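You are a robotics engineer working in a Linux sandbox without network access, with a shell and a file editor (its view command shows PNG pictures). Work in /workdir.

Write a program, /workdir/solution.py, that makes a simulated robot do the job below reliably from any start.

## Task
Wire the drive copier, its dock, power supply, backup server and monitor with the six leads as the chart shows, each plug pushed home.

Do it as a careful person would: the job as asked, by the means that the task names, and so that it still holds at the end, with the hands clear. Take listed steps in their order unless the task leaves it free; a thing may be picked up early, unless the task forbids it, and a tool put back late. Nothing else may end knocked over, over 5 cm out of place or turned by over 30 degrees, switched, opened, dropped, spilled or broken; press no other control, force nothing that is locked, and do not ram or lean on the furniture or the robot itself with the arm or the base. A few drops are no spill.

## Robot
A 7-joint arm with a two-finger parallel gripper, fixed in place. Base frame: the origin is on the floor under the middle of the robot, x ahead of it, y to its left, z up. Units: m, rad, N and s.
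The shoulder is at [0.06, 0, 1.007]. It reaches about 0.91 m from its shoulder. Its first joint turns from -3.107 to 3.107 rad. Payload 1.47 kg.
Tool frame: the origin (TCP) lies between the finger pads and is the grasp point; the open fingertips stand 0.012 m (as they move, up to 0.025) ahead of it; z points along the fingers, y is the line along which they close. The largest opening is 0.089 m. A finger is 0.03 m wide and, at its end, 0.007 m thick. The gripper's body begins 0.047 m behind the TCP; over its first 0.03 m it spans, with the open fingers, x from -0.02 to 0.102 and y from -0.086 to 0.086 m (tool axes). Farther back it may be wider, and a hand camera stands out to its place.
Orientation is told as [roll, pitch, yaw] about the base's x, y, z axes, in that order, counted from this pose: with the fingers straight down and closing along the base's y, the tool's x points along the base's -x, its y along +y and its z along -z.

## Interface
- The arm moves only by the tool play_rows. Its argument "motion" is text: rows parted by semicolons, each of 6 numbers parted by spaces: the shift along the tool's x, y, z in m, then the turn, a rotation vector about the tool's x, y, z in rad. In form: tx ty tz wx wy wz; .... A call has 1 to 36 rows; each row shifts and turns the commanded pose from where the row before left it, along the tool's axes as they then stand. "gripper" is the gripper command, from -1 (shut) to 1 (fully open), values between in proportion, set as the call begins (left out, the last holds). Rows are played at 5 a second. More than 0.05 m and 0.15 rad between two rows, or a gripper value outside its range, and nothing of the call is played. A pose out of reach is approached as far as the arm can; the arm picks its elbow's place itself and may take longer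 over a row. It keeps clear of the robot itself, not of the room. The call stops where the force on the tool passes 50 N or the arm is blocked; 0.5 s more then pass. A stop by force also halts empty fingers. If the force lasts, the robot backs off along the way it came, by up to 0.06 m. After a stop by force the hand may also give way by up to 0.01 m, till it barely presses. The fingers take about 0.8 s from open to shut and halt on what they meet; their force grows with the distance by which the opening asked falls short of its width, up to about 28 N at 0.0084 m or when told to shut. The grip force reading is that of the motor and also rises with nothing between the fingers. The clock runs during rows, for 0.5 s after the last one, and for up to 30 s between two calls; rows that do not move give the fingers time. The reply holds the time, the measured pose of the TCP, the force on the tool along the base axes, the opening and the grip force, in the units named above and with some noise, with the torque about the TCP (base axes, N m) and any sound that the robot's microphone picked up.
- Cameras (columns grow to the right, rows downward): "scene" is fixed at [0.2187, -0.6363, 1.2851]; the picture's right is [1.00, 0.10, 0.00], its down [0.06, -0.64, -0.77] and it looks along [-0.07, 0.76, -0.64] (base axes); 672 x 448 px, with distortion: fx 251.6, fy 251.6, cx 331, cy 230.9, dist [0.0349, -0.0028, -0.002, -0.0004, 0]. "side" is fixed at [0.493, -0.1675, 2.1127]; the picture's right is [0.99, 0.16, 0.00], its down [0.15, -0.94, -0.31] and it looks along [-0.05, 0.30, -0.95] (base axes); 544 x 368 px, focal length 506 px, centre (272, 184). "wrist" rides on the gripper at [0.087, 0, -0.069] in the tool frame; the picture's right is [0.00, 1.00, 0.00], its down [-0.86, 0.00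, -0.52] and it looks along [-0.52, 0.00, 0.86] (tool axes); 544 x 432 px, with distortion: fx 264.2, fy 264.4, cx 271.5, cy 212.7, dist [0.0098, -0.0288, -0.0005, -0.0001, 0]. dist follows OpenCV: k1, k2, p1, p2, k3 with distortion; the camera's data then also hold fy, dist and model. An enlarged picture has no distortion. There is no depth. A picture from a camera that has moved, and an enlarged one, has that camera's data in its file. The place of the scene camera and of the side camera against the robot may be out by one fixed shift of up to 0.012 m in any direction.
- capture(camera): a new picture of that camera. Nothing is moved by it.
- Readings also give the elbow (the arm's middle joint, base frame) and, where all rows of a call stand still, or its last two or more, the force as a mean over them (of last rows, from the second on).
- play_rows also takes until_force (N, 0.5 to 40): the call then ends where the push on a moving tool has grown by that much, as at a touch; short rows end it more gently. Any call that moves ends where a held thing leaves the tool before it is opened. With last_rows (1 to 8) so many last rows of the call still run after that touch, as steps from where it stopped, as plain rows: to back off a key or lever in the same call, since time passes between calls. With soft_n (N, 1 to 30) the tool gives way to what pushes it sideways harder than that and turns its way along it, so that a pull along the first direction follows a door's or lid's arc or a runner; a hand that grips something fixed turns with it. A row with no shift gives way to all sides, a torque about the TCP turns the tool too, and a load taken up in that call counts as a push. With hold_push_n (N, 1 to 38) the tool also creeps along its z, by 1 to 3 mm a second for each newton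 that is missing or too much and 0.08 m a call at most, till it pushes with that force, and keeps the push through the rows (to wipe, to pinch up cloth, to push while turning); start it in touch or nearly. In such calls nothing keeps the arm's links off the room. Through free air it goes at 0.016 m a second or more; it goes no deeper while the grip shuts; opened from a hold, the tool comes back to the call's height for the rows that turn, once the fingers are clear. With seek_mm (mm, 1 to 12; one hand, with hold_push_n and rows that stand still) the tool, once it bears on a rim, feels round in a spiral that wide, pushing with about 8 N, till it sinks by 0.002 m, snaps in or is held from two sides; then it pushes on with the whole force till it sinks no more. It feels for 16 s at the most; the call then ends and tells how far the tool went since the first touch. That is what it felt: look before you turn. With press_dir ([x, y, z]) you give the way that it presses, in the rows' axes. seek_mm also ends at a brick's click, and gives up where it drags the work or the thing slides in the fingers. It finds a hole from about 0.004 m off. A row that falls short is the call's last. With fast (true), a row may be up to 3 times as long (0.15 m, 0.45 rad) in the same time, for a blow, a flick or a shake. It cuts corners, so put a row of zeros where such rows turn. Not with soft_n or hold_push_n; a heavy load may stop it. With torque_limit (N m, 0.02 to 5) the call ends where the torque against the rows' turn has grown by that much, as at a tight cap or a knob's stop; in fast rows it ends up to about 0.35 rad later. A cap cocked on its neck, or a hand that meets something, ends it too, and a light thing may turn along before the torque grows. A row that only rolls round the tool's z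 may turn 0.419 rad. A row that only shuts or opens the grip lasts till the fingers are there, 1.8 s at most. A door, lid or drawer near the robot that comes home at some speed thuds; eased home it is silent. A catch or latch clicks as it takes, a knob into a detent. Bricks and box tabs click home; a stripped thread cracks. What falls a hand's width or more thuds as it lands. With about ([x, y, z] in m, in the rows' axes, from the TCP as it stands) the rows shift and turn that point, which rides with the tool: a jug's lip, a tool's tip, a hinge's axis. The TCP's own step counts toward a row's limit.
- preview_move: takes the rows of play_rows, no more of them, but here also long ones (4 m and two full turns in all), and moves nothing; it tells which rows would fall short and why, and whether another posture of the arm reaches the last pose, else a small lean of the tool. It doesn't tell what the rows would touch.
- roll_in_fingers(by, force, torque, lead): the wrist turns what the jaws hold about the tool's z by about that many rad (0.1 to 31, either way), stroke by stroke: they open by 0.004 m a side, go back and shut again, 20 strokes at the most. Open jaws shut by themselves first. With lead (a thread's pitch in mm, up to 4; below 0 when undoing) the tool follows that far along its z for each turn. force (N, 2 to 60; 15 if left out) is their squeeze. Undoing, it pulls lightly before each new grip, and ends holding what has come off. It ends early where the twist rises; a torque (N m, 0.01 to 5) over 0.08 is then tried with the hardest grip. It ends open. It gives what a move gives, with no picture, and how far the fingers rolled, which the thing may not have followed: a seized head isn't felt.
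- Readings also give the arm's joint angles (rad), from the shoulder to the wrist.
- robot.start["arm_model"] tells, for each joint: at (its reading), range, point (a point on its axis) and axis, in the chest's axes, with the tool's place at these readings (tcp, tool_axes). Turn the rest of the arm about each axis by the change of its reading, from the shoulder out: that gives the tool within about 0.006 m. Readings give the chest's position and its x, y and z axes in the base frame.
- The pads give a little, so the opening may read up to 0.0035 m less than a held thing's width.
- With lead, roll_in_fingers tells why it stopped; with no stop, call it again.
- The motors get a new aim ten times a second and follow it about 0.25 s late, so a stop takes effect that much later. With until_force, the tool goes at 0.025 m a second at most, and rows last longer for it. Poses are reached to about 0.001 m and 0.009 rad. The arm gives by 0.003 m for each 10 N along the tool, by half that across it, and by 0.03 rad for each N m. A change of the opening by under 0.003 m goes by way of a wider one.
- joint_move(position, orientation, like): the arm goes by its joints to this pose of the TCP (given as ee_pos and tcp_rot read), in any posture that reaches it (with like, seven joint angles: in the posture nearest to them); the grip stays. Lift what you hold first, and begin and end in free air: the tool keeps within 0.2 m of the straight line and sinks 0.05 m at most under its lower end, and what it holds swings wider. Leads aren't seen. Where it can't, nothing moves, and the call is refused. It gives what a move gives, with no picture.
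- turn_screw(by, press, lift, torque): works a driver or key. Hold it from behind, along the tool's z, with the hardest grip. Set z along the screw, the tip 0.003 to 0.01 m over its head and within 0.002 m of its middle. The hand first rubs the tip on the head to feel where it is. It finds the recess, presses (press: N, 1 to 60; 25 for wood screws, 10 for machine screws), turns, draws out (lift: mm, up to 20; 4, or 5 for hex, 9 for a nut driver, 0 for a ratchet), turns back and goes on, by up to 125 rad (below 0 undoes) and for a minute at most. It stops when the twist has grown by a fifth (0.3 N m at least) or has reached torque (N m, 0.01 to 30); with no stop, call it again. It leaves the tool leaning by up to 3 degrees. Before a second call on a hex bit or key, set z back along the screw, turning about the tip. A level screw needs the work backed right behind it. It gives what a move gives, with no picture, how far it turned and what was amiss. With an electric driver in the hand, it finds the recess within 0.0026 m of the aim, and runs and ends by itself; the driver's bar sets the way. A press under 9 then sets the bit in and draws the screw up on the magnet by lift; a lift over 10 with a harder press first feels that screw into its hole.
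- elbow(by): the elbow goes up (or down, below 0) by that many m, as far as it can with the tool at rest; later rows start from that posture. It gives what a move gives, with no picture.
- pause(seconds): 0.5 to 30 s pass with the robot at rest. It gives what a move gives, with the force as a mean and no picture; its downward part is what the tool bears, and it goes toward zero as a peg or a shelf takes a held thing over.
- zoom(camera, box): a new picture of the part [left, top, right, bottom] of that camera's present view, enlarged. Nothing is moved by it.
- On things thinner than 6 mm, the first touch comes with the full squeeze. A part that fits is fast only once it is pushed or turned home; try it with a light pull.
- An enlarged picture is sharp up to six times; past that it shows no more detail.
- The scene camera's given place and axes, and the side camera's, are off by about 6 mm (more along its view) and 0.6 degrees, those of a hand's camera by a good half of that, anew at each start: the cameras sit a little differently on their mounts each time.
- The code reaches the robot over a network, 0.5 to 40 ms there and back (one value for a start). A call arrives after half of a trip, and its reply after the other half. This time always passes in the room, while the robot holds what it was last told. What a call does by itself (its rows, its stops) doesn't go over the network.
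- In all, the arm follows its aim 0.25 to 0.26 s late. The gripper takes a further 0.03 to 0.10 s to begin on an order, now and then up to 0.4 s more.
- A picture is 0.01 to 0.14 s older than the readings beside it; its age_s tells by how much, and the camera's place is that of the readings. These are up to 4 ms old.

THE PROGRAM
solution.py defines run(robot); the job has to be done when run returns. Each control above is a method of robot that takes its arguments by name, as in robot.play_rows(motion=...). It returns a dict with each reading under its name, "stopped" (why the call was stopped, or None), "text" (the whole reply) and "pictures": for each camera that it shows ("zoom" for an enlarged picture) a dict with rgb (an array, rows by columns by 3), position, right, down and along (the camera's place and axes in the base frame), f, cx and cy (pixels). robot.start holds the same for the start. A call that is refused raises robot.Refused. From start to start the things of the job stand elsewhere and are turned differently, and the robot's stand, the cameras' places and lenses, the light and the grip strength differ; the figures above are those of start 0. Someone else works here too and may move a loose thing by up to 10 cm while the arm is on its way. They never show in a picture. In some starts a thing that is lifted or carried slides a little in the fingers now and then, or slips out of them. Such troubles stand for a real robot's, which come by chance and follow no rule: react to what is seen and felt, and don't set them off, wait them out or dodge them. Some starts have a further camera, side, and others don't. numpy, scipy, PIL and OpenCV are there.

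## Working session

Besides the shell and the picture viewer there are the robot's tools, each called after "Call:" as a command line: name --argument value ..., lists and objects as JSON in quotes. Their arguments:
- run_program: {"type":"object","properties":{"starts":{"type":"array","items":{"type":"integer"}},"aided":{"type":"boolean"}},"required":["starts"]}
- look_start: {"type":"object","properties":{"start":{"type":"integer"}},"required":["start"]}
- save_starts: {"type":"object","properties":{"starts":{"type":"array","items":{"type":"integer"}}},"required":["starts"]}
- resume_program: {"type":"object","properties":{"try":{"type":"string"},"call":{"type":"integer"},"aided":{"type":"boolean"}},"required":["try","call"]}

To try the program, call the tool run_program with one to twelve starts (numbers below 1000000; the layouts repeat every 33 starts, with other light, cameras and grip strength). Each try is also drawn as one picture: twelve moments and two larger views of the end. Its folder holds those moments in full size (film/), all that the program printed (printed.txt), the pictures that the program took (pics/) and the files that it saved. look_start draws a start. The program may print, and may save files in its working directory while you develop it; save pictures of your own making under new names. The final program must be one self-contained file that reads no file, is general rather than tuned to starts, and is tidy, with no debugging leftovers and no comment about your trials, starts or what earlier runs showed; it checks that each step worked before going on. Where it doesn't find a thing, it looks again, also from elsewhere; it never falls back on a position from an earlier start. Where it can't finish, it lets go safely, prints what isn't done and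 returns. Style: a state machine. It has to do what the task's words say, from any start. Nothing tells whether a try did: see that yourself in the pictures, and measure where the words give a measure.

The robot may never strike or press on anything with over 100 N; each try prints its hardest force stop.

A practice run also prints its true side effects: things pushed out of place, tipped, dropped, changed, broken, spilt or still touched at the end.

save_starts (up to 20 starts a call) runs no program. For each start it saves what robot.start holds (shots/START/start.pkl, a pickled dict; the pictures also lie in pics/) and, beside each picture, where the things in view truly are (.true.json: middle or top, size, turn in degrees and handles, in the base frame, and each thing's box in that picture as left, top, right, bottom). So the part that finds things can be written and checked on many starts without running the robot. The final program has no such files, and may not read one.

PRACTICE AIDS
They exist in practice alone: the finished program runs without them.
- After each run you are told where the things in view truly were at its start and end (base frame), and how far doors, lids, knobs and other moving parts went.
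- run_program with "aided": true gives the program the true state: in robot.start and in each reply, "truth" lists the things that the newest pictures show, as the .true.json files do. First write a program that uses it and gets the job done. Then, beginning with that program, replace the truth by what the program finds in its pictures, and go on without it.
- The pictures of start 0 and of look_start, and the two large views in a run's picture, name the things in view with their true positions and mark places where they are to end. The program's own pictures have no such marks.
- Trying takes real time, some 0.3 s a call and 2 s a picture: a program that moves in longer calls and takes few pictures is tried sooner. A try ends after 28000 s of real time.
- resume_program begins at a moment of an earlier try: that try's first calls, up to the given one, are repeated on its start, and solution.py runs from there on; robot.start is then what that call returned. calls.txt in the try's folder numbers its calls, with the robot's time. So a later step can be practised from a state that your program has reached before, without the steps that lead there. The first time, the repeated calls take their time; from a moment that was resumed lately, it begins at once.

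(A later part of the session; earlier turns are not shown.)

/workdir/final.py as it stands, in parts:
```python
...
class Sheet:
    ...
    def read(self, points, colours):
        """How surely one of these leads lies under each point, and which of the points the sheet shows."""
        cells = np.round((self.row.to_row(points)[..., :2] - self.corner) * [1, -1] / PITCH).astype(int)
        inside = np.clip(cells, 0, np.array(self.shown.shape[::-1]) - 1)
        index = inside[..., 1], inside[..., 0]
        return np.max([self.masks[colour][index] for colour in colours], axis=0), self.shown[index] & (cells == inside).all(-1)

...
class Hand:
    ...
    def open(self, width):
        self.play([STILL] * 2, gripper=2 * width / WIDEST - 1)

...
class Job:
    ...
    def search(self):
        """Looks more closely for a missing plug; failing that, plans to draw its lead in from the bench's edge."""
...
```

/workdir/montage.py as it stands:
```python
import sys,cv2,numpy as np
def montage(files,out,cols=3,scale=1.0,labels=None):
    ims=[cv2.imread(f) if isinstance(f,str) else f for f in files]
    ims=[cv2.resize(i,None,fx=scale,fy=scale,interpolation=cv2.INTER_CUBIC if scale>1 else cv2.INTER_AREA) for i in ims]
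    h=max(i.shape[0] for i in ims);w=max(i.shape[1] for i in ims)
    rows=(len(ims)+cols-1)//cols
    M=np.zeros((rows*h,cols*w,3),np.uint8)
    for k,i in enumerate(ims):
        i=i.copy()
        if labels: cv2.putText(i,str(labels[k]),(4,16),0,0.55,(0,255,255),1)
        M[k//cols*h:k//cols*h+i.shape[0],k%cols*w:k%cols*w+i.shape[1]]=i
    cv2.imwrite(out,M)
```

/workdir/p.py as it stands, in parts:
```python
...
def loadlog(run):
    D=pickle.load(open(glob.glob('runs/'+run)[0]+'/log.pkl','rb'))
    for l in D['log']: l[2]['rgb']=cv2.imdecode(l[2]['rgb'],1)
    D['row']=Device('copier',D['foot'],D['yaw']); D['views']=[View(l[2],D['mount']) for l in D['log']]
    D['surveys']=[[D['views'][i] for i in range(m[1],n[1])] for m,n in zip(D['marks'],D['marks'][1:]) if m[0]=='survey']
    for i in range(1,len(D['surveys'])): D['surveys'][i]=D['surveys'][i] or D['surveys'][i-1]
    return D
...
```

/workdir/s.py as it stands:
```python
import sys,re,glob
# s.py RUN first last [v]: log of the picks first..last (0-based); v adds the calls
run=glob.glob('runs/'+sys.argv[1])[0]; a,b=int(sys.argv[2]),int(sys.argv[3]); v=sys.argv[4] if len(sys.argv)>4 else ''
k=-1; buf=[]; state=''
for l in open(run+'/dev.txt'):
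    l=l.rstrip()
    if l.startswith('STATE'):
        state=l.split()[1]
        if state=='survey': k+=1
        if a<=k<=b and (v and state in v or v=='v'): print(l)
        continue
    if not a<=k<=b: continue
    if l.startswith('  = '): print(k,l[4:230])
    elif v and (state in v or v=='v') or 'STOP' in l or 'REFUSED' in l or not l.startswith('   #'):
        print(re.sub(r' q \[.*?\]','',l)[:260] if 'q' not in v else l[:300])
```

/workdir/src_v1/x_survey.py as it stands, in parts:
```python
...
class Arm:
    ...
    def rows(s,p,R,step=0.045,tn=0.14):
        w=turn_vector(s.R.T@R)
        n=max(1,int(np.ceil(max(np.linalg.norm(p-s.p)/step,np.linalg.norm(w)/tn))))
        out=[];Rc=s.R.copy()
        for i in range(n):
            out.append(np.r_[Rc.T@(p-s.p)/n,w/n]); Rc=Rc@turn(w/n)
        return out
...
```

```bash
cd /workdir && for s in 99 100 101 102 103 104 105 106; do grep -h STORY runs/019_start$s/dev.txt | cut -c1-330; done; grep -h "= nose" runs/019_*/dev.txt | awk '{print $NF}' | sort | uniq -c; python3 s.py 019_start100 3 6 | cut -c1-220
```

```text
STORY 12 F 0bpp+ 1pp+ 2pp+ 3yL 4yp+ 5yp+ 6rp+ 7wp+ 8wp+ 9rL 10rp+ 11bBx 12bBx 13bC 14bp+ 15gpp+ 16gp+ V
STORY 11 F 0bp+ 1bp+ 2pp+ 3ppppBx 4pS? 5pSC 6pL 7rp+ 8rppp+ 9wp+ 10wp+ 11gp+ 12gp+ 13yC 14yL 15yp+ 16ypp+ 17pS? 18pS? 19pS? 20pSC 21pL 22pSx 23pS? 24pSC V
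STORY 11 F 0bp+ 1bp+ 2pL 3pp+ 4ppp+ 5wpppBx 6rp+ 7rp+ 8gp+ 9gp+ 10yC 11yL 12ypppBx 13yp+ 14yL 15ypppBx 16ypp+ 17wL 18wpppBx 19wx 20wx 21wx 22wx 23wC 24wC 25wp+ 26wx 27wL 28wL 29wS? 30wS 30wSx 31wx 32w? V
STORY 12 F 0yp+ 1yp+ 2bp+ 3bp+ 4wp+ 5wpp+ 6pBx 7rL 8rp+ 9rp+ 10pBx 11px 12gC 13gp+ 14gBx 15gp+ 16pp+ 17pBx 18ppp+ V 20yC 21yp+ 22yBx V 24yp+ V
STORY 11 F 0wp+ 1wp+ 2pp+ 3pL 4pp+ 5bp+ 6bp+ 7yp+ 8yp+ 9gBx 10gx 11gx 12rx 13rp+ 14r? 15r? 16r? 17r? 18r? 19r? 20r? 21r? 22r? 23gx 24r? 25gC 26gx 27r? 28gx 29gC 30gp+ 31gp+ V
STORY 11 F 0bp+ 1bp+ 2wp+ 3wp+ 4pp+ 5pp+ 6gp+ 7gp+ 8yp+ 9yppp+ 10rp+ 11rC 12rBx 13rBx 14rx 15rx 16rx 17rx 18rx 19rx 20rx 21rx 22rx V
STORY 11 F 0rp+ 1wp+ 2rC 3rL 4rp+ 5wC 6wx 7wx 8wL 9wx 10wx 11wC 12wx 13wx 14pp+ 15pp+ 16yppp+ 17yp+ 18gp+ 19gp+ 20wC 21wx 22bx 23bp+ 24bL 25bL V 27gC 28gp+ 29bx 30bx 31bC 32bpppBx 33bpppBx 34bp+ 35wx V
STORY 12 F 0bp+ 1bp+ 2pp+ 3ppp+ 4yL 5yp+ 6yp+ 7wC 8rp+ 9rL 10rp+ 11wL 12wp+ 13wL 14wp+ 15gp+ 16gp+ V 18px 19pp+ V
     28 align
      7 put_back
     95 release
3 loose r(-309 -107)81/0.99 | r(-301 -56)81/0.97 | g(-480 -137)88/0.92 | g(-482 -190)89/0.90 | w(-13 -81)87/0.86 | w(-16 -133)86/0.84 | y(228 -117)117/0.97 | y(205 -70)117/0.97 | p(98 -160)120/0.93
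3 chose purple (97.6 -160.4 6.0) yaw 120 pitch -0 roll 0 fit 0.93 ('monitor', 'SCREEN')
3 plug purple (98.8 -161.1 7.7) yaw 120 pitch 1 roll -1 fit 0.85
3 plan tilt 30 skew -12 roll 0 flip 0 along -15 open 36 cost 3.4 direct
3 inhand vs held: d (0.8 0.0 -4.0) pitch 0.1 fit 1.00 w 21.1
3 inhand vs held: d (0.9 0.0 -3.5) pitch -2.6 fit 0.84 w 21.0
   #178 play_rows push t 301.1 p [0.5031, -0.6172, 0.803] F [-1.3, 0.7, -0.3] w 0.021 STOP ['the tool went since the first touch: [0.0165, 0.0036, 0.0051]', 'stopped in row 3: it sank and bears again, or is held from two
3 nose (-1.9 -14.1 3.1) -> align
3 inhand vs held: d (0.5 0.0 -10.6) pitch -2.1 fit 0.49 w 21.0
3 nose (2.0 -9.3 -4.9) -> align
3 inhand vs held: d (-0.1 0.0 -6.4) pitch -2.7 fit 0.46 w 21.0
3 nose (-3.6 -8.8 13.0) -> put_back
   #193 play_rows move<put_back t 354.2 p [0.4015, -0.6162, 0.7922] F [-0.5, 0.2, 0.6] w 0.021 STOP
4 loose r(-301 -56)81/0.97 | r(-309 -107)81/0.96 | g(-480 -138)88/0.92 | g(-482 -190)88/0.90 | w(-15 -133)87/0.82 | w(-13 -81)87/0.82 | y(205 -70)117/0.96 | y(228 -116)116/0.93
   REFUSED joint_move joint_move<swing_to<swing<perch it found no way there; nothing moved
   REFUSED joint_move joint_move<swing_to<swing<perch it found no way there; nothing moved
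4 loose r(-301 -56)81/0.94 | r(-309 -107)81/0.92 | g(-480 -137)89/0.95 | g(-482 -189)89/0.95 | w(-14 -133)88/0.87 | w(-12 -81)87/0.86 | y(206 -69)117/0.75 | y(235 -113)111/0.69 | p(253 -130)11/0.56
4 no plug or no plan purple (252.8 -130.1 6.0) yaw 11 pitch 0 roll 0 fit 0.56
5 loose r(-301 -56)81/0.99 | r(-309 -107)81/0.96 | g(-482 -190)89/0.93 | g(-481 -138)88/0.91 | w(-12 -81)87/0.86 | w(-15 -133)87/0.83 | y(204 -70)117/0.97 | y(227 -116)117/0.96
   REFUSED joint_move joint_move<swing_to<swing<perch it found no way there; nothing moved
   REFUSED joint_move joint_move<swing_to<swing<perch it found no way there; nothing moved
   REFUSED joint_move joint_move<swing_to<swing<perch it found no way there; nothing moved
5 loose r(-310 -107)81/0.92 | r(-301 -56)80/0.88 | g(-481 -189)88/0.97 | g(-480 -137)88/0.95 | w(-12 -81)87/0.91 | w(-15 -133)87/0.91 | y(205 -69)117/0.82 | y(228 -116)117/0.71
5 plan tilt 45 skew 0 roll 0 flip 1 along 0 open 15 cost 1.1 pull at (286 -182) by (42 102)
   #249 play_rows move<grasp t 444.5 p [0.3425, -0.5543, 0.7683] F [0.9, -0.5, 0.4] w 0.0146 STOP
6 loose r(-309 -107)81/0.99 | r(-300 -56)81/0.97 | g(-480 -138)88/0.92 | g(-482 -190)88/0.91 | w(-13 -81)86/0.85 | w(-15 -133)88/0.83 | y(207 -80)113/0.81 | y(202 -65)113/0.77 | p(253 -78)73/0.40
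6 chose purple (252.8 -77.5 6.0) yaw 73 pitch 0 roll -0 fit 0.40 ('monitor', 'SCREEN')
6 plug purple (253.3 -78.7 7.8) yaw 73 pitch 1 roll 0 fit 0.42
6 plan tilt 15 skew 0 roll -8 flip 0 along 0 open 31 cost 5.9 via purple (295.0 -145.0 5.5) yaw 0 pitch 0 roll 0 fit 0.42
   #281 play_rows move<lay_down t 502.6 p [0.3818, -0.5697, 0.7721] F [-0.3, -0.6, 0.8] w 0.0119 STOP
```

```bash
cd /workdir && python3 - <<'E'
s=open('p.py').read()
s=s.replace("if m[0]=='survey']","if m[0]=='survey']\n    for i in range(1,len(D['surveys'])): D['surveys'][i]=D['surveys'][i] or D['surveys'][i-1]")
open('p.py','w').write(s)
E
python3 p.py 019_start100 s 3,4,-1 019_start101 s -1 019_start103 s 9,-1 019_start104 s 11,-1 019_start105 s 5,-1
```

```text
(no output)
```

View /workdir/v/a.png

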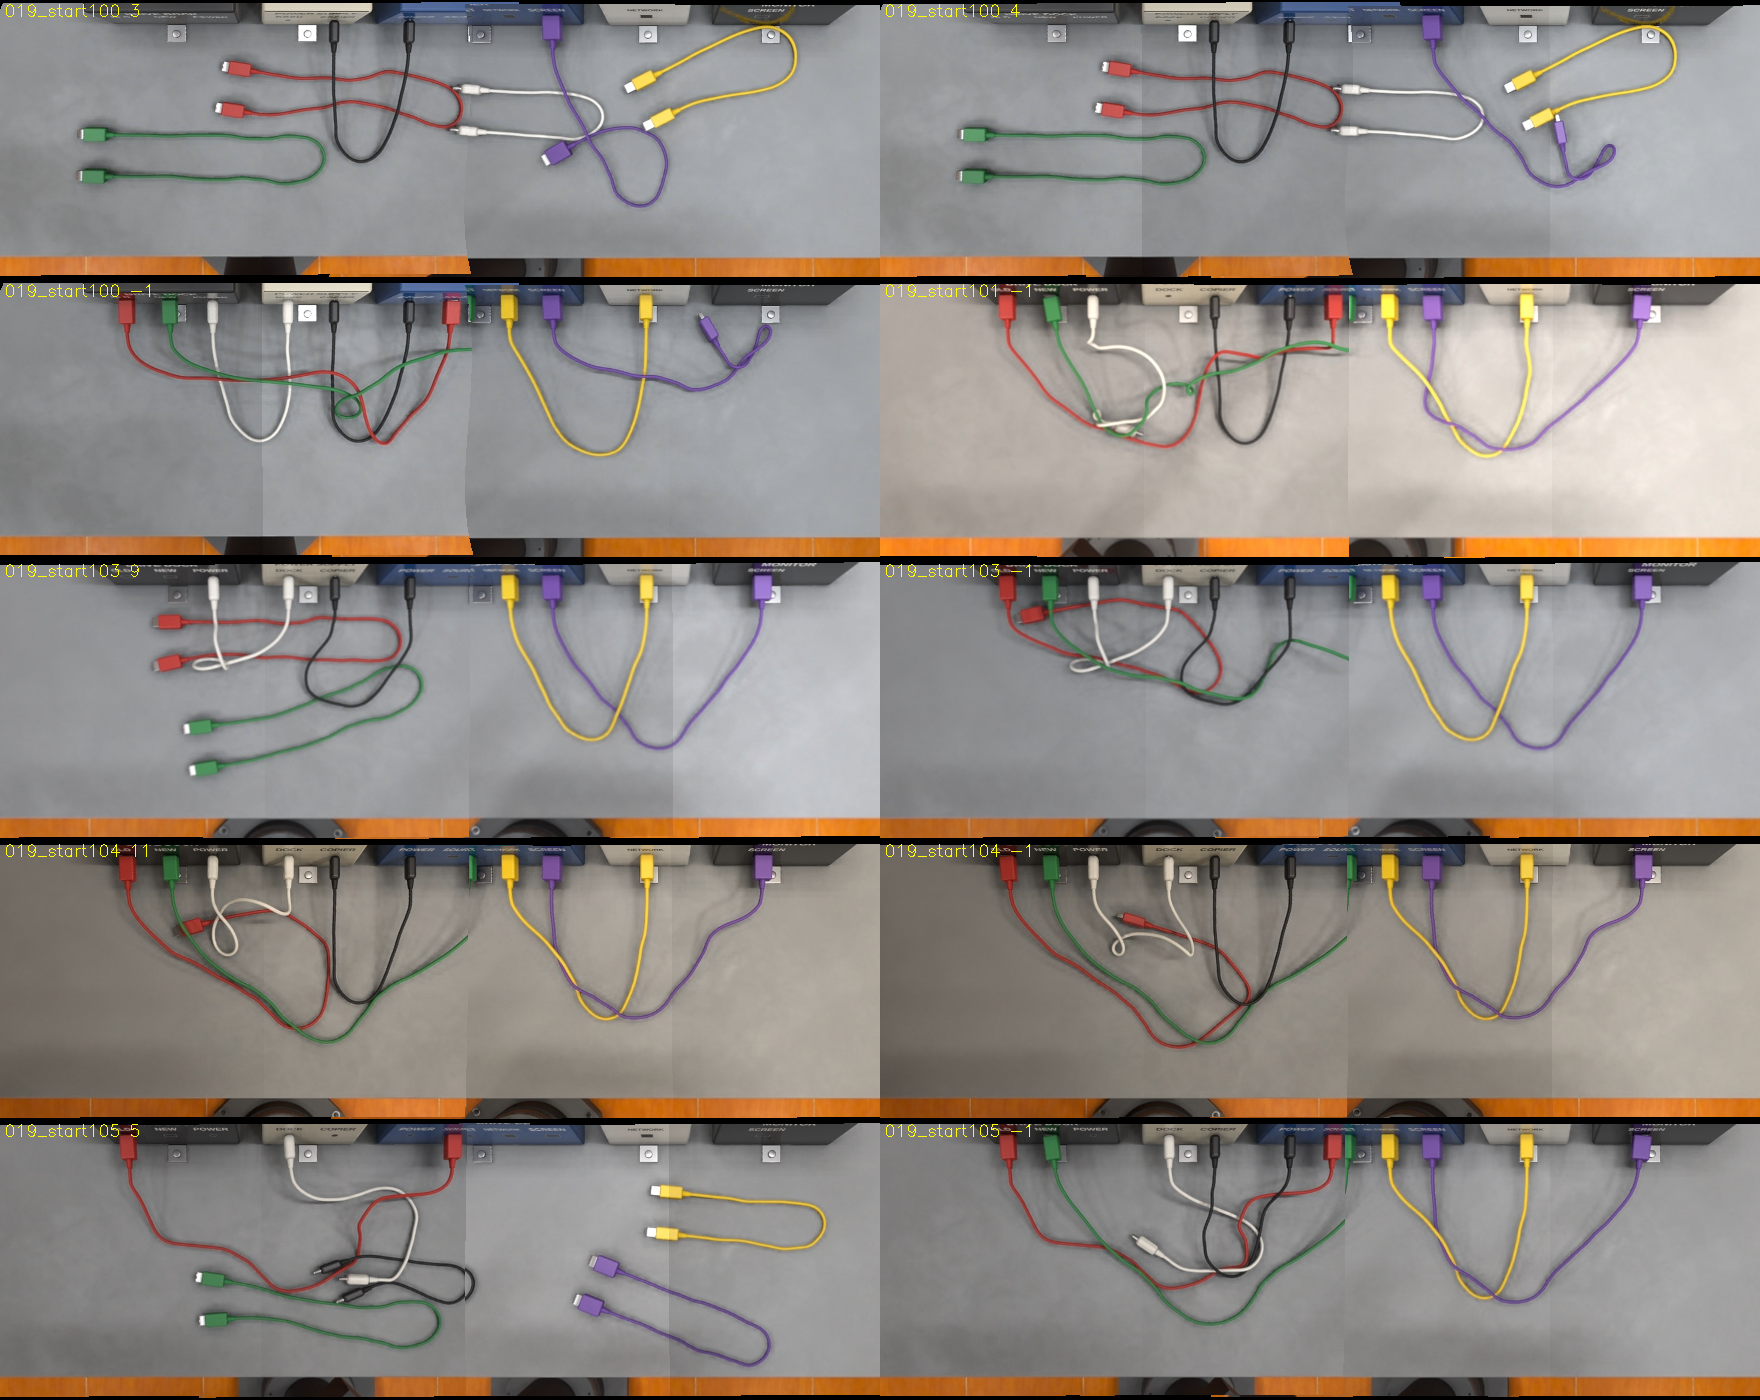

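```bash
cd /workdir && cat > pushes.py <<'E'
import sys,re,glob
for run in sorted(glob.glob('runs/'+sys.argv[1])):
    k=-1; cur=None; rows=[]
    for l in open(run+'/dev.txt'):
        l=l.strip()
        if l.startswith('STATE survey'): k+=1
        if l.startswith('= chose'): port=l.split("('")[1].replace("', '",'.')[:-2][:12]
        if l.startswith('= plug'): w=l.split(); cur=dict(k=k,txt='%s z%s p%s r%s'%(w[2][0],w[5][:-1],w[9],w[11]),ok=[]); rows.append(cur)
        if cur is None: continue
        if l.startswith('= plan'): w=l.split(); cur['txt']+=' %s t%s s%s |'%(port,w[3],w[5])
        if l.startswith('= inhand'): m=re.search(r'd \((\S+) \S+ (\S+)\) pitch (\S+) fit (\S+)',l); cur['txt']+=' [%s %s %.0f %s]'%(m[1],m[2],float(m[3]),m[4][1:] if m[4][0]=='0' else '1')
        if l.startswith('= nose'): cur['txt']+=' '+l[7:].split(' ->')[0]; cur['ok'].append('release' in l)
    for r in rows:
        if r['ok'] and (len(sys.argv)>2 or not r['ok'][0]): print(run[-3:],r['k'],r['txt'],'OK' if r['ok'][-1] else 'FAIL')
E
python3 pushes.py '019_*'; python3 pushes.py '019_*' all | grep -v FAIL | awk '{n=gsub(/\(/,"("); if(n==1) print}' | awk '{print $9}' | sort | uniq -c
```

```text
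100 3 p z7.7 p1 r-1 monitor.SCRE t30 s-12 | [0.8 -4.0 0 1] [0.9 -3.5 -3 .84] (-1.9 -14.1 3.1) [0.5 -10.6 -2 .49] (2.0 -9.3 -4.9) [-0.1 -6.4 -3 .46] (-3.6 -8.8 13.0) monitor.SCRE t45 s0 | FAIL
100 8 r z5.9 p-2 r0 copier.SOURC t53 s-24 | [3.1 -1.8 4 .89] [-0.4 -3.2 2 .96] (1.4 -22.0 -2.1) [-0.6 -3.2 3 .94] (1.1 -20.4 -0.4) [-1.0 -3.1 1 .95] (1.5 2.2 -2.3) OK
100 16 y z6.5 p0 r-0 server.NETWO t45 s0 | [0.1 -2.1 4 .95] [0.4 -2.3 5 .89] (0.9 -24.2 -1.2) [0.5 -2.3 6 .90] (0.8 0.2 0.3) server.NETWO t15 s0 | OK
101 4 p z5.9 p1 r-1 copier.SCREE t60 s0 | [0.6 -0.2 -1 .86] [2.5 -3.8 4 .93] (2.9 -20.9 1.5) [-0.6 -1.2 1 .79] (-1.3 2.1 -1.3) OK
101 5 w z10.3 p-11 r0 dock.POWER t45 s12 | [1.5 -1.7 2 .69] [2.0 -4.3 1 .57] (-1.5 -14.9 3.9) [1.1 -7.2 2 .49] (-4.7 -15.8 7.4) [3.5 1.7 5 .46] (-3.6 -16.2 4.9) FAIL
101 12 y z8.0 p1 r-5 server.NETWO t45 s0 | [0.6 -3.4 -4 .96] [0.8 -3.2 -4 .86] (-0.4 -23.5 -0.2) [0.4 -3.5 -2 .94] (-0.7 -23.4 -0.0) [0.4 -3.7 -2 .91] (-0.4 -23.5 0.2) FAIL
101 15 y z7.2 p-0 r1 copier.NETWO t45 s0 | [0.8 -2.8 0 .93] [0.9 -3.1 -5 .93] (0.4 -24.9 -0.6) [1.3 -2.9 -0 .86] (-0.0 -24.3 -0.8) [1.3 -3.3 -2 .79] (-0.2 -24.2 -0.0) FAIL
101 16 y z7.8 p-1 r0 copier.NETWO t45 s0 | [0.8 -2.6 -2 .99] [0.7 -3.2 -2 .85] (-0.1 -23.4 0.6) [1.1 -3.0 -0 .90] (-0.6 -0.1 0.2) OK
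101 18 w z8.4 p-0 r-2 supply.DOCK t60 s24 | [-1.3 -1.6 4 .57] [-0.7 -2.9 8 .54] (1.5 -13.5 11.1) [-0.3 -2.7 7 .47] (2.4 -12.7 16.7) [0.8 -1.3 8 .47] (3.1 -11.9 8.8) FAIL
102 5 w z5.5 p2 r0 dock.POWER t45 s0 | [0.3 -2.9 5 .95] [-0.9 -3.1 8 .79] (0.6 -23.0 3.0) [-1.0 -2.9 7 .86] (0.2 0.4 1.2) OK
102 18 p z6.3 p2 r0 monitor.SCRE t60 s0 | [0.4 -2.2 0 .96] [1.6 -4.1 6 .88] (-1.2 -20.4 0.2) [-0.2 -1.2 -4 .93] (-0.9 -0.1 0.1) OK
104 9 y z7.5 p-1 r0 server.NETWO t45 s0 | [0.2 -1.1 -1 .78] [0.1 -1.4 -8 .84] (0.4 -24.1 -0.5) [0.3 -2.2 -5 .81] (-0.2 -24.3 0.1) [0.0 -2.3 -7 .88] (0.3 0.1 -0.4) OK
105 16 y z7.3 p-0 r-2 copier.NETWO t45 s0 | [0.3 -2.2 1 .70] [-0.5 -2.8 -2 .81] (2.2 -23.6 -0.1) [-0.0 -3.3 3 .94] (1.4 -24.5 -0.5) [-0.5 -3.4 -2 .82] (1.2 0.8 -1.3) OK
105 32 b z6.7 p4 r0 supply.COPIE t45 s0 | [0.2 -3.4 -3 .88] [-0.5 -2.1 -5 .85] (10.2 -21.2 1.0) [-0.2 -2.3 -5 .94] (-2.4 -19.8 4.3) [-0.4 -2.4 -5 .91] (-3.8 -21.4 -1.3) FAIL
105 33 b z6.0 p-2 r-0 supply.COPIE t45 s0 | [1.0 -4.3 -1 .78] [1.4 -3.6 -6 .81] (-1.4 -17.6 13.7) [0.1 -6.5 -6 .70] (-5.1 -19.4 8.5) [1.0 -4.9 -6 .71] (1.2 -22.0 4.9) FAIL
106 3 p z6.6 p1 r0 monitor.SCRE t60 s-12 | [3.7 -1.6 1 .84] [0.9 -3.9 7 .74] (-0.2 -19.7 0.4) [-0.1 -2.7 2 .76] (-1.2 -0.1 0.1) OK
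t99 0 b z6.6 p-3 r-2 supply.COPIE t45 s0 | [-0.2 -2.2 -2 .74] [-1.2 -3.5 -3 .93] (10.3 -14.5 6.3) [-3.2 -5.9 -6 .89] (1.4 0.1 0.9) OK
t99 15 g z6.3 p-2 r-0 dock.NEW t45 s0 | [0.0 -2.9 3 .97] [-1.6 -3.1 2 1] (2.1 -21.8 1.0) [-1.0 -3.9 2 .97] (1.6 1.8 1.9) OK
      5 s-12
      4 s-24
     74 s0
      1 s12
```

```bash
cd /workdir && for r in "101 12" "104 9" "102 18" "106 3" "99 15" "99 0" "100 3"; do set -- $r; echo "== $r"; python3 s.py 019_start$1 $2 $2 push | grep "play_rows push" | sed 's/.*play_rows push//; s/stopped in row 3: //; s/the tool went since the first touch//' | cut -c1-200; done; grep -h "play_rows push" runs/019_*/dev.txt | grep -v snap | sed "s/.*stopped in row//" | cut -c1-120 | sort | uniq -c
```

```text
== 101 12
 t 902.2 p [0.7624, 0.004, 0.7969] F [-0.9, -1.0, -0.2] w 0.0152 STOP [': [0.005, 0.0032, 0.0012]', 'it sank and bears again, or is held from two sides; the commanded pose is now the me
 t 911.2 p [0.7618, 0.0036, 0.7959] F [-0.5, -0.3, -1.3] w 0.0152 STOP [': [0.0047, 0.0034, 0.0018]', 'it sank and bears again, or is held from two sides; the commanded pose is now the 
 t 920.3 p [0.7634, 0.0053, 0.7992] F [-0.1, -0.9, -1.0] w 0.0152 STOP [': [0.0058, 0.006, 0.0028]', 'it sank and bears again, or is held from two sides; the commanded pose is now the m
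== 104 9
 t 630.5 p [0.7627, 0.1465, 0.7957] F [4.6, 2.3, -0.4] w 0.015 STOP [': [0.0054, 0.0045, 0.0015]', 'it sank and bears again, or is held from two sides; the commanded pose is now the mea
 t 640.0 p [0.7609, 0.1449, 0.7948] F [0.3, 0.7, 0.1] w 0.0151 STOP [': [0.0043, 0.0035, 0.0027]', 'it sank and bears again, or is held from two sides; the commanded pose is now the mea
 t 649.6 p [0.7656, 0.1493, 0.7975] F [-0.6, -0.4, -0.1] w 0.0151 STOP [': [0.0064, 0.0057, 0.0019]', 'heard: snap', 'it sank and bears again, or is held from two sides; the commanded p
== 102 18
 t 1020.6 p [0.8929, -0.0484, 0.7987] F [-0.8, -0.5, 1.0] w 0.0213 STOP [': [0.0036, 0.0064, 0.0022]', 'it sank and bears again, or is held from two sides; the commanded pose is now the
 t 1035.2 p [0.8917, -0.0494, 0.7956] F [-0.4, -1.1, -0.1] w 0.0213 STOP [': [0.0033, 0.0046, 0.0006]', 'heard: snap', 'it sank and bears again, or is held from two sides; the commanded
== 106 3
 t 303.4 p [0.8245, 0.018, 0.8027] F [-0.3, -0.4, -0.6] w 0.0208 STOP [': [0.0049, 0.0065, 0.0044]', 'it sank and bears again, or is held from two sides; the commanded pose is now the m
 t 319.9 p [0.8218, 0.0167, 0.798] F [-0.2, -0.5, -0.5] w 0.0209 STOP [': [0.0045, 0.0062, 0.0014]', 'heard: snap', 'it sank and bears again, or is held from two sides; the commanded po
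== 99 15
 t 926.5 p [0.3122, 0.6002, 0.7978] F [1.8, 1.6, -1.3] w 0.0172 STOP [': [0.0068, 0.0026, 0.0015]', 'it sank and bears again, or is held from two sides; the commanded pose is now the me
 t 938.5 p [0.3137, 0.6018, 0.7984] F [-0.9, -0.1, -0.9] w 0.0172 STOP [': [0.0087, 0.005, 0.0037]', 'heard: snap', 'it sank and bears again, or is held from two sides; the commanded po
== 99 0
 t 136.8 p [0.4487, 0.463, 0.8034] F [-8.8, -1.7, 3.2] w 0.0123  [': [0.0054, 0.0012, 0.0082]']
 t 146.8 p [0.4465, 0.4658, 0.7991] F [-0.4, -0.1, 0.1] w 0.0118 STOP [': [0.0063, 0.0064, 0.0023]', 'heard: snap', 'it sank and bears again, or is held from two sides; the commanded pos
== 100 3
 t 301.1 p [0.5031, -0.6172, 0.803] F [-1.3, 0.7, -0.3] w 0.021 STOP [': [0.0165, 0.0036, 0.0051]', 'it sank and bears again, or is held from two sides; the commanded pose is now the me
 t 325.3 p [0.5017, -0.6248, 0.8005] F [-8.0, -0.8, 3.0] w 0.021  [': [0.0044, -0.005, -0.0011]']
 t 345.6 p [0.502, -0.6157, 0.815] F [-8.9, 4.4, -1.4] w 0.021  [': [0.0, 0.0051, 0.0088]']
      1    #1004 play_rows push t 1665.8 p [0.3372, 0.4299, 0.7995] F [-2.2, -6.1, -1.7] w 0.012 q [ 1.2  0.4  0.   2.5  0.6 -0.
      1    #1010 play_rows push t 1688.8 p [0.342, 0.429, 0.8033] F [-3.5, -10.7, 9.2] w 0.012 q [ 1.   0.3  0.1  2.5  0.5 -0.4 
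      1    #1045 play_rows push t 1757.9 p [0.3378, 0.4293, 0.8024] F [-2.1, -5.6, -12.0] w 0.012 q [ 1.3  0.3 -0.3  2.3 -2.6  0
      1    #1051 play_rows push t 1781.5 p [0.3368, 0.427, 0.8004] F [-1.2, -8.8, -3.7] w 0.012 q [ 1.2  0.3 -0.1  2.4 -2.7  0.6
      1    #184 play_rows push t 325.3 p [0.5017, -0.6248, 0.8005] F [-8.0, -0.8, 3.0] w 0.021 q [-1.1  1.1 -0.   1.   0.7  0.9 
      1    #190 play_rows push t 345.6 p [0.502, -0.6157, 0.815] F [-8.9, 4.4, -1.4] w 0.021 q [-1.1  1.1 -0.   0.9  0.6  1.  -1
      1    #203 play_rows push t 341.6 p [0.6859, 0.0768, 0.8018] F [-9.3, -5.1, 2.7] w 0.0214 q [-0.3  0.6  0.4  1.9  1.6  0.5 
      1    #243 play_rows push t 456.1 p [0.3781, 0.3875, 0.7944] F [-5.0, -5.5, -2.2] w 0.0122 q [ 1.8  0.9 -0.9  2.6 -0.1 -1. 
      1    #249 play_rows push t 479.4 p [0.3776, 0.3871, 0.7985] F [-2.5, -6.7, -7.6] w 0.0122 q [ 1.7  0.9 -0.8  2.6  0.  -1.1
      1    #255 play_rows push t 502.6 p [0.3769, 0.3889, 0.7986] F [-5.5, -4.6, -2.0] w 0.0122 q [ 1.7  0.7 -0.8  2.6 -0.1 -0.9
      1    #706 play_rows push t 1264.6 p [0.4465, 0.3285, 0.8019] F [-7.6, -3.3, -1.4] w 0.0119 q [ 0.3  0.7  0.4  2.6 -0.1 -1.
      1    #712 play_rows push t 1288.2 p [0.4467, 0.3285, 0.8026] F [-4.3, -3.0, -6.7] w 0.0119 q [ 0.3  0.8  0.4  2.6 -0.1 -1.
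      1    #718 play_rows push t 1311.9 p [0.4432, 0.3329, 0.7984] F [-12.7, 0.1, -4.8] w 0.0119 q [ 0.3  0.6  0.4  2.6 -0.  -1.
      1    #79 play_rows push t 136.8 p [0.4487, 0.463, 0.8034] F [-8.8, -1.7, 3.2] w 0.0123 q [ 0.2  0.9  0.9  2.2  0.7 -0.8 -0
      1    #998 play_rows push t 1642.4 p [0.3408, 0.4279, 0.803] F [-12.2, -2.7, 7.2] w 0.012 q [ 1.1  0.4  0.1  2.6  0.5 -0.5 
     20  3: it sank and bears again, or is held from two sides; the commanded pose is now the measured one']
```

```bash
cd /workdir && python3 pushes.py '019_*' all | awk '{n=gsub(/\(/,"("); if(n==1) print}' | grep -v FAIL | sed 's/ OK//; s/|.*| /| /' | sort -k3,3 -s | awk '{$1="";$2="";$7=substr($7,1,3); print}' | grep -E "^ +(b|w)" | cut -c3-110
```

```text
b z6.2 p-2 r-2 sup t45 s0 | [0.2 -4.2 1 .88] [0.0 -4.3 2 .94] (0.8 0.7 0.1)
b z7.5 p-5 r3 cop t45 s0 | [0.8 -3.9 -1 .85] [1.2 -5.0 -4 .91] (0.4 -0.4 0.3)
b z7.1 p-3 r1 sup t45 s0 | [1.4 -4.4 -2 .94] [1.6 -4.0 -3 .95] (-0.5 -1.2 -0.3)
b z5.9 p4 r2 cop t45 s0 | [0.8 -4.3 -1 .95] [0.5 -3.7 -1 .96] (0.0 1.6 -1.3)
b z5.2 p1 r-2 cop t45 s-24 | [2.7 0.7 1 .81] [0.4 -1.6 3 .88] (0.7 0.5 -3.9)
b z4.7 p-0 r0 sup t45 s0 | [0.8 -1.9 -2 .88] [0.1 -1.6 -0 .90] (0.3 0.5 -1.0)
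b z6.3 p-0 r-0 sup t45 s0 | [1.2 -4.6 -1 .76] [1.9 -3.5 2 .84] (-0.7 -2.0 -0.1)
b z6.2 p0 r-0 cop t53 s-24 | [6.4 -4.7 -1 .84] [0.8 -5.4 -1 .90] (-0.9 1.0 -1.2)
b z6.4 p-2 r0 sup t45 s0 | [1.0 -3.5 -4 .88] [0.4 -3.8 -5 .96] (0.5 0.5 0.2)
b z5.6 p1 r0 cop t45 s0 | [1.2 -2.9 1 .82] [0.9 -2.7 1 .97] (0.2 -0.2 -0.4)
b z9.9 p2 r-3 cop t38 s0 | [-0.2 -4.0 3 .84] [-0.5 -4.5 1 .90] (0.6 0.1 -0.3)
b z6.9 p1 r-1 sup t45 s0 | [1.2 -5.0 -0 .95] [1.3 -4.6 0 .96] (0.9 -1.1 0.8)
b z6.3 p-3 r1 sup t53 s0 | [2.0 -4.3 -0 .88] [1.9 -5.2 1 .86] (0.1 0.3 0.7)
b z5.4 p3 r1 cop t45 s0 | [-0.0 -4.2 -4 .86] [-0.1 -3.3 -4 .81] (-0.6 -0.1 0.3)
b z6.5 p-2 r-1 cop t38 s0 | [-0.5 -5.2 -1 .81] [-1.6 -5.5 -2 .91] (1.1 1.8 0.3)
w z6.1 p-3 r1 sup t45 s0 | [-0.0 -2.4 4 .93] [-0.2 -2.6 8 .70] (0.7 0.6 -0.8)
w z5.7 p-2 r-2 doc t45 s0 | [0.1 -2.4 2 .93] [-0.5 -0.8 4 .81] (1.0 0.4 -1.2)
w z5.7 p2 r0 doc t38 s0 | [0.3 -1.4 3 .82] [-1.1 -3.0 4 .53] (-0.3 -1.2 -2.0)
w z6.0 p-0 r-3 sup t38 s-12 | [1.6 -1.9 4 .84] [0.8 -1.2 6 .88] (0.2 -0.5 -0.2)
w z5.4 p0 r-0 sup t45 s0 | [0.5 -0.7 4 .84] [0.8 -0.6 7 .51] (-0.9 -1.0 -0.1)
w z6.7 p-4 r0 doc t45 s0 | [0.4 -3.0 0 .74] [0.3 -2.4 -1 .60] (-0.4 0.7 -0.5)
w z6.3 p0 r-4 sup t53 s-12 | [1.2 -2.8 4 .82] [1.9 -4.6 5 .68] (0.6 -0.5 0.2)
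w z6.0 p-0 r1 doc t60 s0 | [0.7 -1.7 4 .74] [2.2 -4.8 4 .59] (-0.4 1.5 -2.4)
w z6.2 p-2 r-1 sup t45 s0 | [0.5 -3.0 2 .85] [-0.4 -3.1 5 .51] (1.0 0.6 -0.4)
w z6.2 p-1 r-4 doc t45 s0 | [0.4 -2.6 3 .86] [0.3 -1.9 6 .86] (-0.7 -0.5 -0.1)
w z6.2 p-1 r0 sup t45 s0 | [-0.1 -4.0 3 .95] [-0.8 -2.3 5 .84] (-0.6 0.8 -0.5)
w z6.1 p-4 r-2 doc t45 s0 | [0.2 -3.2 4 .96] [-1.3 -4.3 8 .61] (0.9 1.9 -0.9)
w z5.9 p-3 r-1 sup t45 s0 | [0.3 -3.3 3 .78] [1.0 -3.6 6 .78] (1.0 -0.3 -0.5)
```

```bash
cd /workdir && cat > pstat.py <<'E'
import sys,re,glob,numpy as np
np.set_printoptions(suppress=True,precision=1,linewidth=200)
R={}
for run in sorted(glob.glob('runs/'+sys.argv[1])):
    for l in open(run+'/dev.txt'):
        l=l.strip()
        if l.startswith('= plug'): w=l.split(); col=w[2]; z=float(w[5][:-1]); p=float(w[9]); ih=[]; n=0
        if l.startswith('= inhand'): m=re.search(r'd \((\S+) \S+ (\S+)\) pitch (\S+) fit (\S+)',l); ih.append([float(x) for x in m.groups()])
        if 'play_rows push' in l: t1=float(re.search(r' t (\S+)',l)[1]); dt=t1-t0
        elif ' t ' in l and l.startswith('#'): t0=float(re.search(r' t (\S+)',l)[1])
        if l.startswith('= nose'):
            n+=1; v=[float(x) for x in re.search(r'\((.*)\)',l)[1].split()]
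            if 'release' in l and n==1 and len(ih)==2: R.setdefault(col,[]).append([z,p,*v,dt,*ih[0][:3],*ih[1][:3]])
print('z pitch | nose x n z | secs | ih0 along z pitch | ih1')
for c,v in R.items(): v=np.array(v); print(c,len(v),'\n mean',v.mean(0),'\n sd  ',v.std(0),'corr nose z with z,p,ih1z,ih1p',np.round([np.corrcoef(v[:,4],v[:,i])[0,1] for i in (0,1,10,11)],2).tolist())
E
python3 pstat.py '019_*'
```

```text
z pitch | nose x n z | secs | ih0 along z pitch | ih1
black 15 
 mean [ 6.4 -0.3  0.2  0.1 -0.4  5.7  1.3 -3.8 -0.9  0.6 -3.9 -0.6] 
 sd   [1.2 2.4 0.6 1.  1.1 3.  1.6 1.4 1.8 0.9 1.2 2.4] corr nose z with z,p,ih1z,ih1p [0.34, -0.35, -0.61, -0.4]
purple 13 
 mean [ 6.3  0.4  0.1  0.1  0.3  7.4  0.4 -1.8  1.1  0.  -2.   1.4] 
 sd   [0.6 1.7 1.  1.  1.3 2.6 0.6 0.6 1.4 1.1 0.8 2.3] corr nose z with z,p,ih1z,ih1p [0.26, 0.31, 0.05, 0.46]
red 13 
 mean [ 6.4 -3.6  0.3  0.3 -0.4  6.3  0.7 -1.1  1.6  0.2 -2.2  3.8] 
 sd   [0.6 2.1 0.7 0.7 1.6 4.  1.2 1.6 3.8 0.9 1.  3.9] corr nose z with z,p,ih1z,ih1p [0.11, -0.16, -0.34, 0.3]
white 13 
 mean [ 6.  -1.4  0.2  0.2 -0.7  5.6  0.5 -2.5  3.2  0.2 -2.7  5.1] 
 sd   [0.3 1.7 0.7 0.9 0.7 3.1 0.5 0.9 1.3 1.  1.3 2.2] corr nose z with z,p,ih1z,ih1p [0.26, -0.23, 0.31, 0.24]
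green 16 
 mean [ 6.2 -2.9  0.2  0.2 -0.   6.6  0.7 -2.7  3.8  0.5 -3.2  4.8] 
 sd   [0.6 1.4 0.7 0.8 0.8 3.6 0.4 0.5 1.7 0.8 0.7 2. ] corr nose z with z,p,ih1z,ih1p [-0.06, -0.23, -0.57, 0.46]
yellow 14 
 mean [ 7.1 -1.1  0.  -0.   0.3  6.6  0.6 -2.3  1.5  0.7 -3.   1.6] 
 sd   [0.4 1.8 0.8 0.8 0.6 3.3 0.5 1.  2.7 0.8 0.8 3.5] corr nose z with z,p,ih1z,ih1p [0.25, -0.07, -0.31, 0.34]
```

```bash
cd /workdir && f(){ python3 s.py $1 $2 $3 | grep -v -E "loose|chose|REFUSED" | sed 's/play_rows //' | cut -c1-170; }; f 019_start105 5 13; echo; f 019_start103 9 12; echo; f 019_start104 11 15
```

```text
5 plug white (-154.5 -169.7 6.8) yaw 88 pitch -3 roll 0 fit 0.81  TRUE (-153.0 -170.2 7.7) tilt 90
5 plan tilt 45 skew 0 roll 0 flip 1 along 0 open 15 cost 1.9 pull at (-101 -160) by (31 74)
   #224 move<grasp t 387.8 p [0.3052, 0.2785, 0.7685] F [-0.4, 0.6, 0.3] w 0.0147 STOP
6 plug white (-127.4 -116.7 6.5) yaw 103 pitch -4 roll 1 fit 0.80  TRUE (-126.1 -116.4 7.7) tilt 90
6 plan tilt 45 skew 0 roll 0 flip 0 along -10 open 22 cost 0.2 direct
6 grasp failed w 16.4 dz -1.1
7 plug white (-127.3 -116.8 6.6) yaw 104 pitch -5 roll 1 fit 0.81  TRUE (-126.1 -116.4 7.7) tilt 90
7 plan tilt 30 skew 0 roll 0 flip 0 along -12 open 22 cost 1.8 direct
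7 grasp failed w 16.3 dz 0.5
8 plug white (-127.4 -116.9 6.5) yaw 104 pitch -5 roll 0 fit 0.86  TRUE (-126.1 -116.4 7.7) tilt 90
8 plan tilt 45 skew 0 roll 0 flip 1 along 0 open 22 cost 2.6 via white (-245.0 -115.0 6.0) yaw 90 pitch 0 roll 0 fit 0.86
9 plug white (-243.0 -115.7 6.5) yaw 53 pitch -3 roll -0 fit 0.79  TRUE (-240.7 -116.4 7.7) tilt 90
9 plan tilt 45 skew 0 roll 0 flip 0 along -10 open 22 cost 0.0 direct
9 grasp failed w 17.0 dz -0.3
10 plug white (-243.2 -116.1 6.3) yaw 52 pitch -4 roll -0 fit 0.81  TRUE (-241.4 -117.1 7.7) tilt 90
10 plan tilt 60 skew 0 roll 0 flip 0 along -7 open 22 cost 1.7 direct
10 grasp failed w 16.7 dz 1.1
11 plug white (-243.0 -115.7 5.7) yaw 52 pitch -0 roll -0 fit 0.80  TRUE (-241.4 -117.1 7.7) tilt 90
11 plan tilt 30 skew 0 roll 0 flip 0 along 0 open 15 cost 0.5 pull at (-213 -139) by (35 35)
   #373 move<grasp t 627.9 p [0.2493, 0.3703, 0.7696] F [0.2, -0.3, -1.1] w 0.0153 STOP
12 plug white (-218.0 -88.5 7.2) yaw 31 pitch -4 roll -1 fit 0.80  TRUE (-216.6 -89.5 7.7) tilt 90
12 plan tilt 45 skew 0 roll 0 flip 0 along -10 open 22 cost 0.2 direct
12 grasp failed w 16.7 dz -0.4
13 plug white (-217.7 -87.9 6.6) yaw 31 pitch -3 roll -0 fit 0.79  TRUE (-215.9 -88.8 7.7) tilt 90
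13 plan tilt 60 skew 0 roll 0 flip 0 along -7 open 22 cost 1.8 direct
13 grasp failed w 17.0 dz -0.4

9 plug green (-349.7 -177.4 6.6) yaw 97 pitch -3 roll 0 fit 0.93  TRUE (-350.0 -178.4 5.5) tilt 90
9 plan tilt 45 skew 0 roll 0 flip 0 along -13 open 27 cost 1.2 direct
9 inhand vs held: d (1.4 0.0 -3.2) pitch 5.6 fit 1.00 w 16.9
10 plug green (-0.7 -116.4 9.9) yaw 0 pitch 1 roll -2 fit 0.42  TRUE (-4.9 -117.4 10.5) tilt 82
10 plan tilt 38 skew 0 roll 0 flip 0 along -11 open 27 cost 0.9 direct
10 grasp failed w 11.4 dz -0.5
11 plug green (-2.7 -116.3 8.6) yaw -2 pitch 6 roll 1 fit 0.43  TRUE (-0.7 -117.4 10.5) tilt 82
11 plan tilt 60 skew 0 roll 0 flip 0 along -7 open 27 cost 1.3 direct
11 grasp failed w 11.0 dz -0.1
12 plug red (-388.2 -46.3 6.5) yaw 91 pitch -3 roll 0 fit 0.93  TRUE (-388.2 -46.9 5.5) tilt 90
12 plan tilt 45 skew -40 roll -8 flip 0 along 0 open 41 cost 6.1 via red (-305.0 -130.0 5.5) yaw 0 pitch 0 roll 0 fit 0.93
   #435 grasp t 728.5 p [0.3257, 0.5558, 0.778] F [-0.5, -0.3, 0.6] w 0.0 STOP ['stops so far: 1, the hardest at 50 N', 'stopped in row 3: the force on the tool passed it
12 grasp failed w 0.0 dz 5.5

11 plug red (-361.5 -77.7 6.5) yaw 106 pitch -4 roll 0 fit 0.84  TRUE (-360.7 -78.0 5.3) tilt 90
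11 plan tilt 15 skew 0 roll 0 flip 0 along 0 open 15 cost 0.0 pull at (-216 -79) by (78 -78)
   #446 move<grasp t 742.5 p [0.4304, 0.4147, 0.7681] F [-0.7, 0.4, 1.0] w 0.0151 STOP
12 plug red (-270.3 -74.2 6.5) yaw 80 pitch -2 roll -1 fit 0.76  TRUE (-269.4 -74.4 5.3) tilt 90
12 plan tilt 38 skew -12 roll 0 flip 0 along -14 open 28 cost 5.3 direct
12 inhand vs held: d (2.8 0.0 -2.1) pitch -4.9 fit 0.47 w 17.2
   #476 move<goes<carry t 788.5 p [0.4309, 0.3826, 0.822] F [-0.5, 1.0, -0.6] w 0.0172 STOP
   #477 move<put_back t 790.5 p [0.4138, 0.3699, 0.8229] F [1.2, 2.9, -1.2] w 0.0172 STOP
   #478 move<put_back t 793.7 p [0.4142, 0.3702, 0.7787] F [1.1, 2.1, 0.8] w 0.0172 STOP
13 plug red (-227.6 -72.4 6.8) yaw 69 pitch -4 roll 0 fit 0.82  TRUE (-227.7 -72.3 5.3) tilt 90
13 plan tilt 53 skew -12 roll 0 flip 0 along -9 open 32 cost 1.0 direct
13 inhand vs held: d (4.1 0.0 -1.6) pitch 3.2 fit 0.81 w 17.3
   #505 move<goes<carry t 826.0 p [0.4247, 0.39, 0.8268] F [-1.4, 2.6, 0.2] w 0.0001 STOP
14 plug red (-282.4 -67.6 9.3) yaw 72 pitch 3 roll 1 fit 0.42  TRUE (-282.2 -70.2 8.3) tilt 90
14 plan tilt 38 skew 0 roll 0 flip 0 along -11 open 23 cost 1.4 direct
14 grasp failed w 0.1 dz 1.8
15 plug red (-282.2 -67.5 8.7) yaw 71 pitch 3 roll 1 fit 0.42  TRUE (-282.2 -70.2 8.3) tilt 90
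15 plan tilt 53 skew 0 roll 0 flip 0 along -9 open 23 cost 3.0 direct
15 grasp failed w 0.1 dz -0.0
```

```bash
cd /workdir && cat > q.py <<'E'
# q.py RUN k1,k2 ... : the pictures taken in inspect/grasp/align of those picks
from p import *
ims=[];names=[]
for run,idx in zip(*[iter(sys.argv[1:])]*2):
    D=loadlog(run); k=-1
    for m,n in zip(D['marks'],D['marks'][1:]):
        k+=m[0]=='survey'
        if k in eval('['+idx+']') and m[0] in ('inspect','grasp','align'):
            for i in range(m[1],n[1]):
                im=D['views'][i].rgb[...,::-1]; s=330/max(im.shape[:2]); ims.append(cv2.resize(im,None,fx=s,fy=s,interpolation=cv2.INTER_AREA)); names.append('%s/%d %s'%(run[-3:],k,m[0][0]))
montage(ims,'v/a.png',6,1,names)
E
python3 q.py 019_start105 6,7,9,12 019_start103 9,10,11 019_start104 12,13,14
```

```text
(no output)
```

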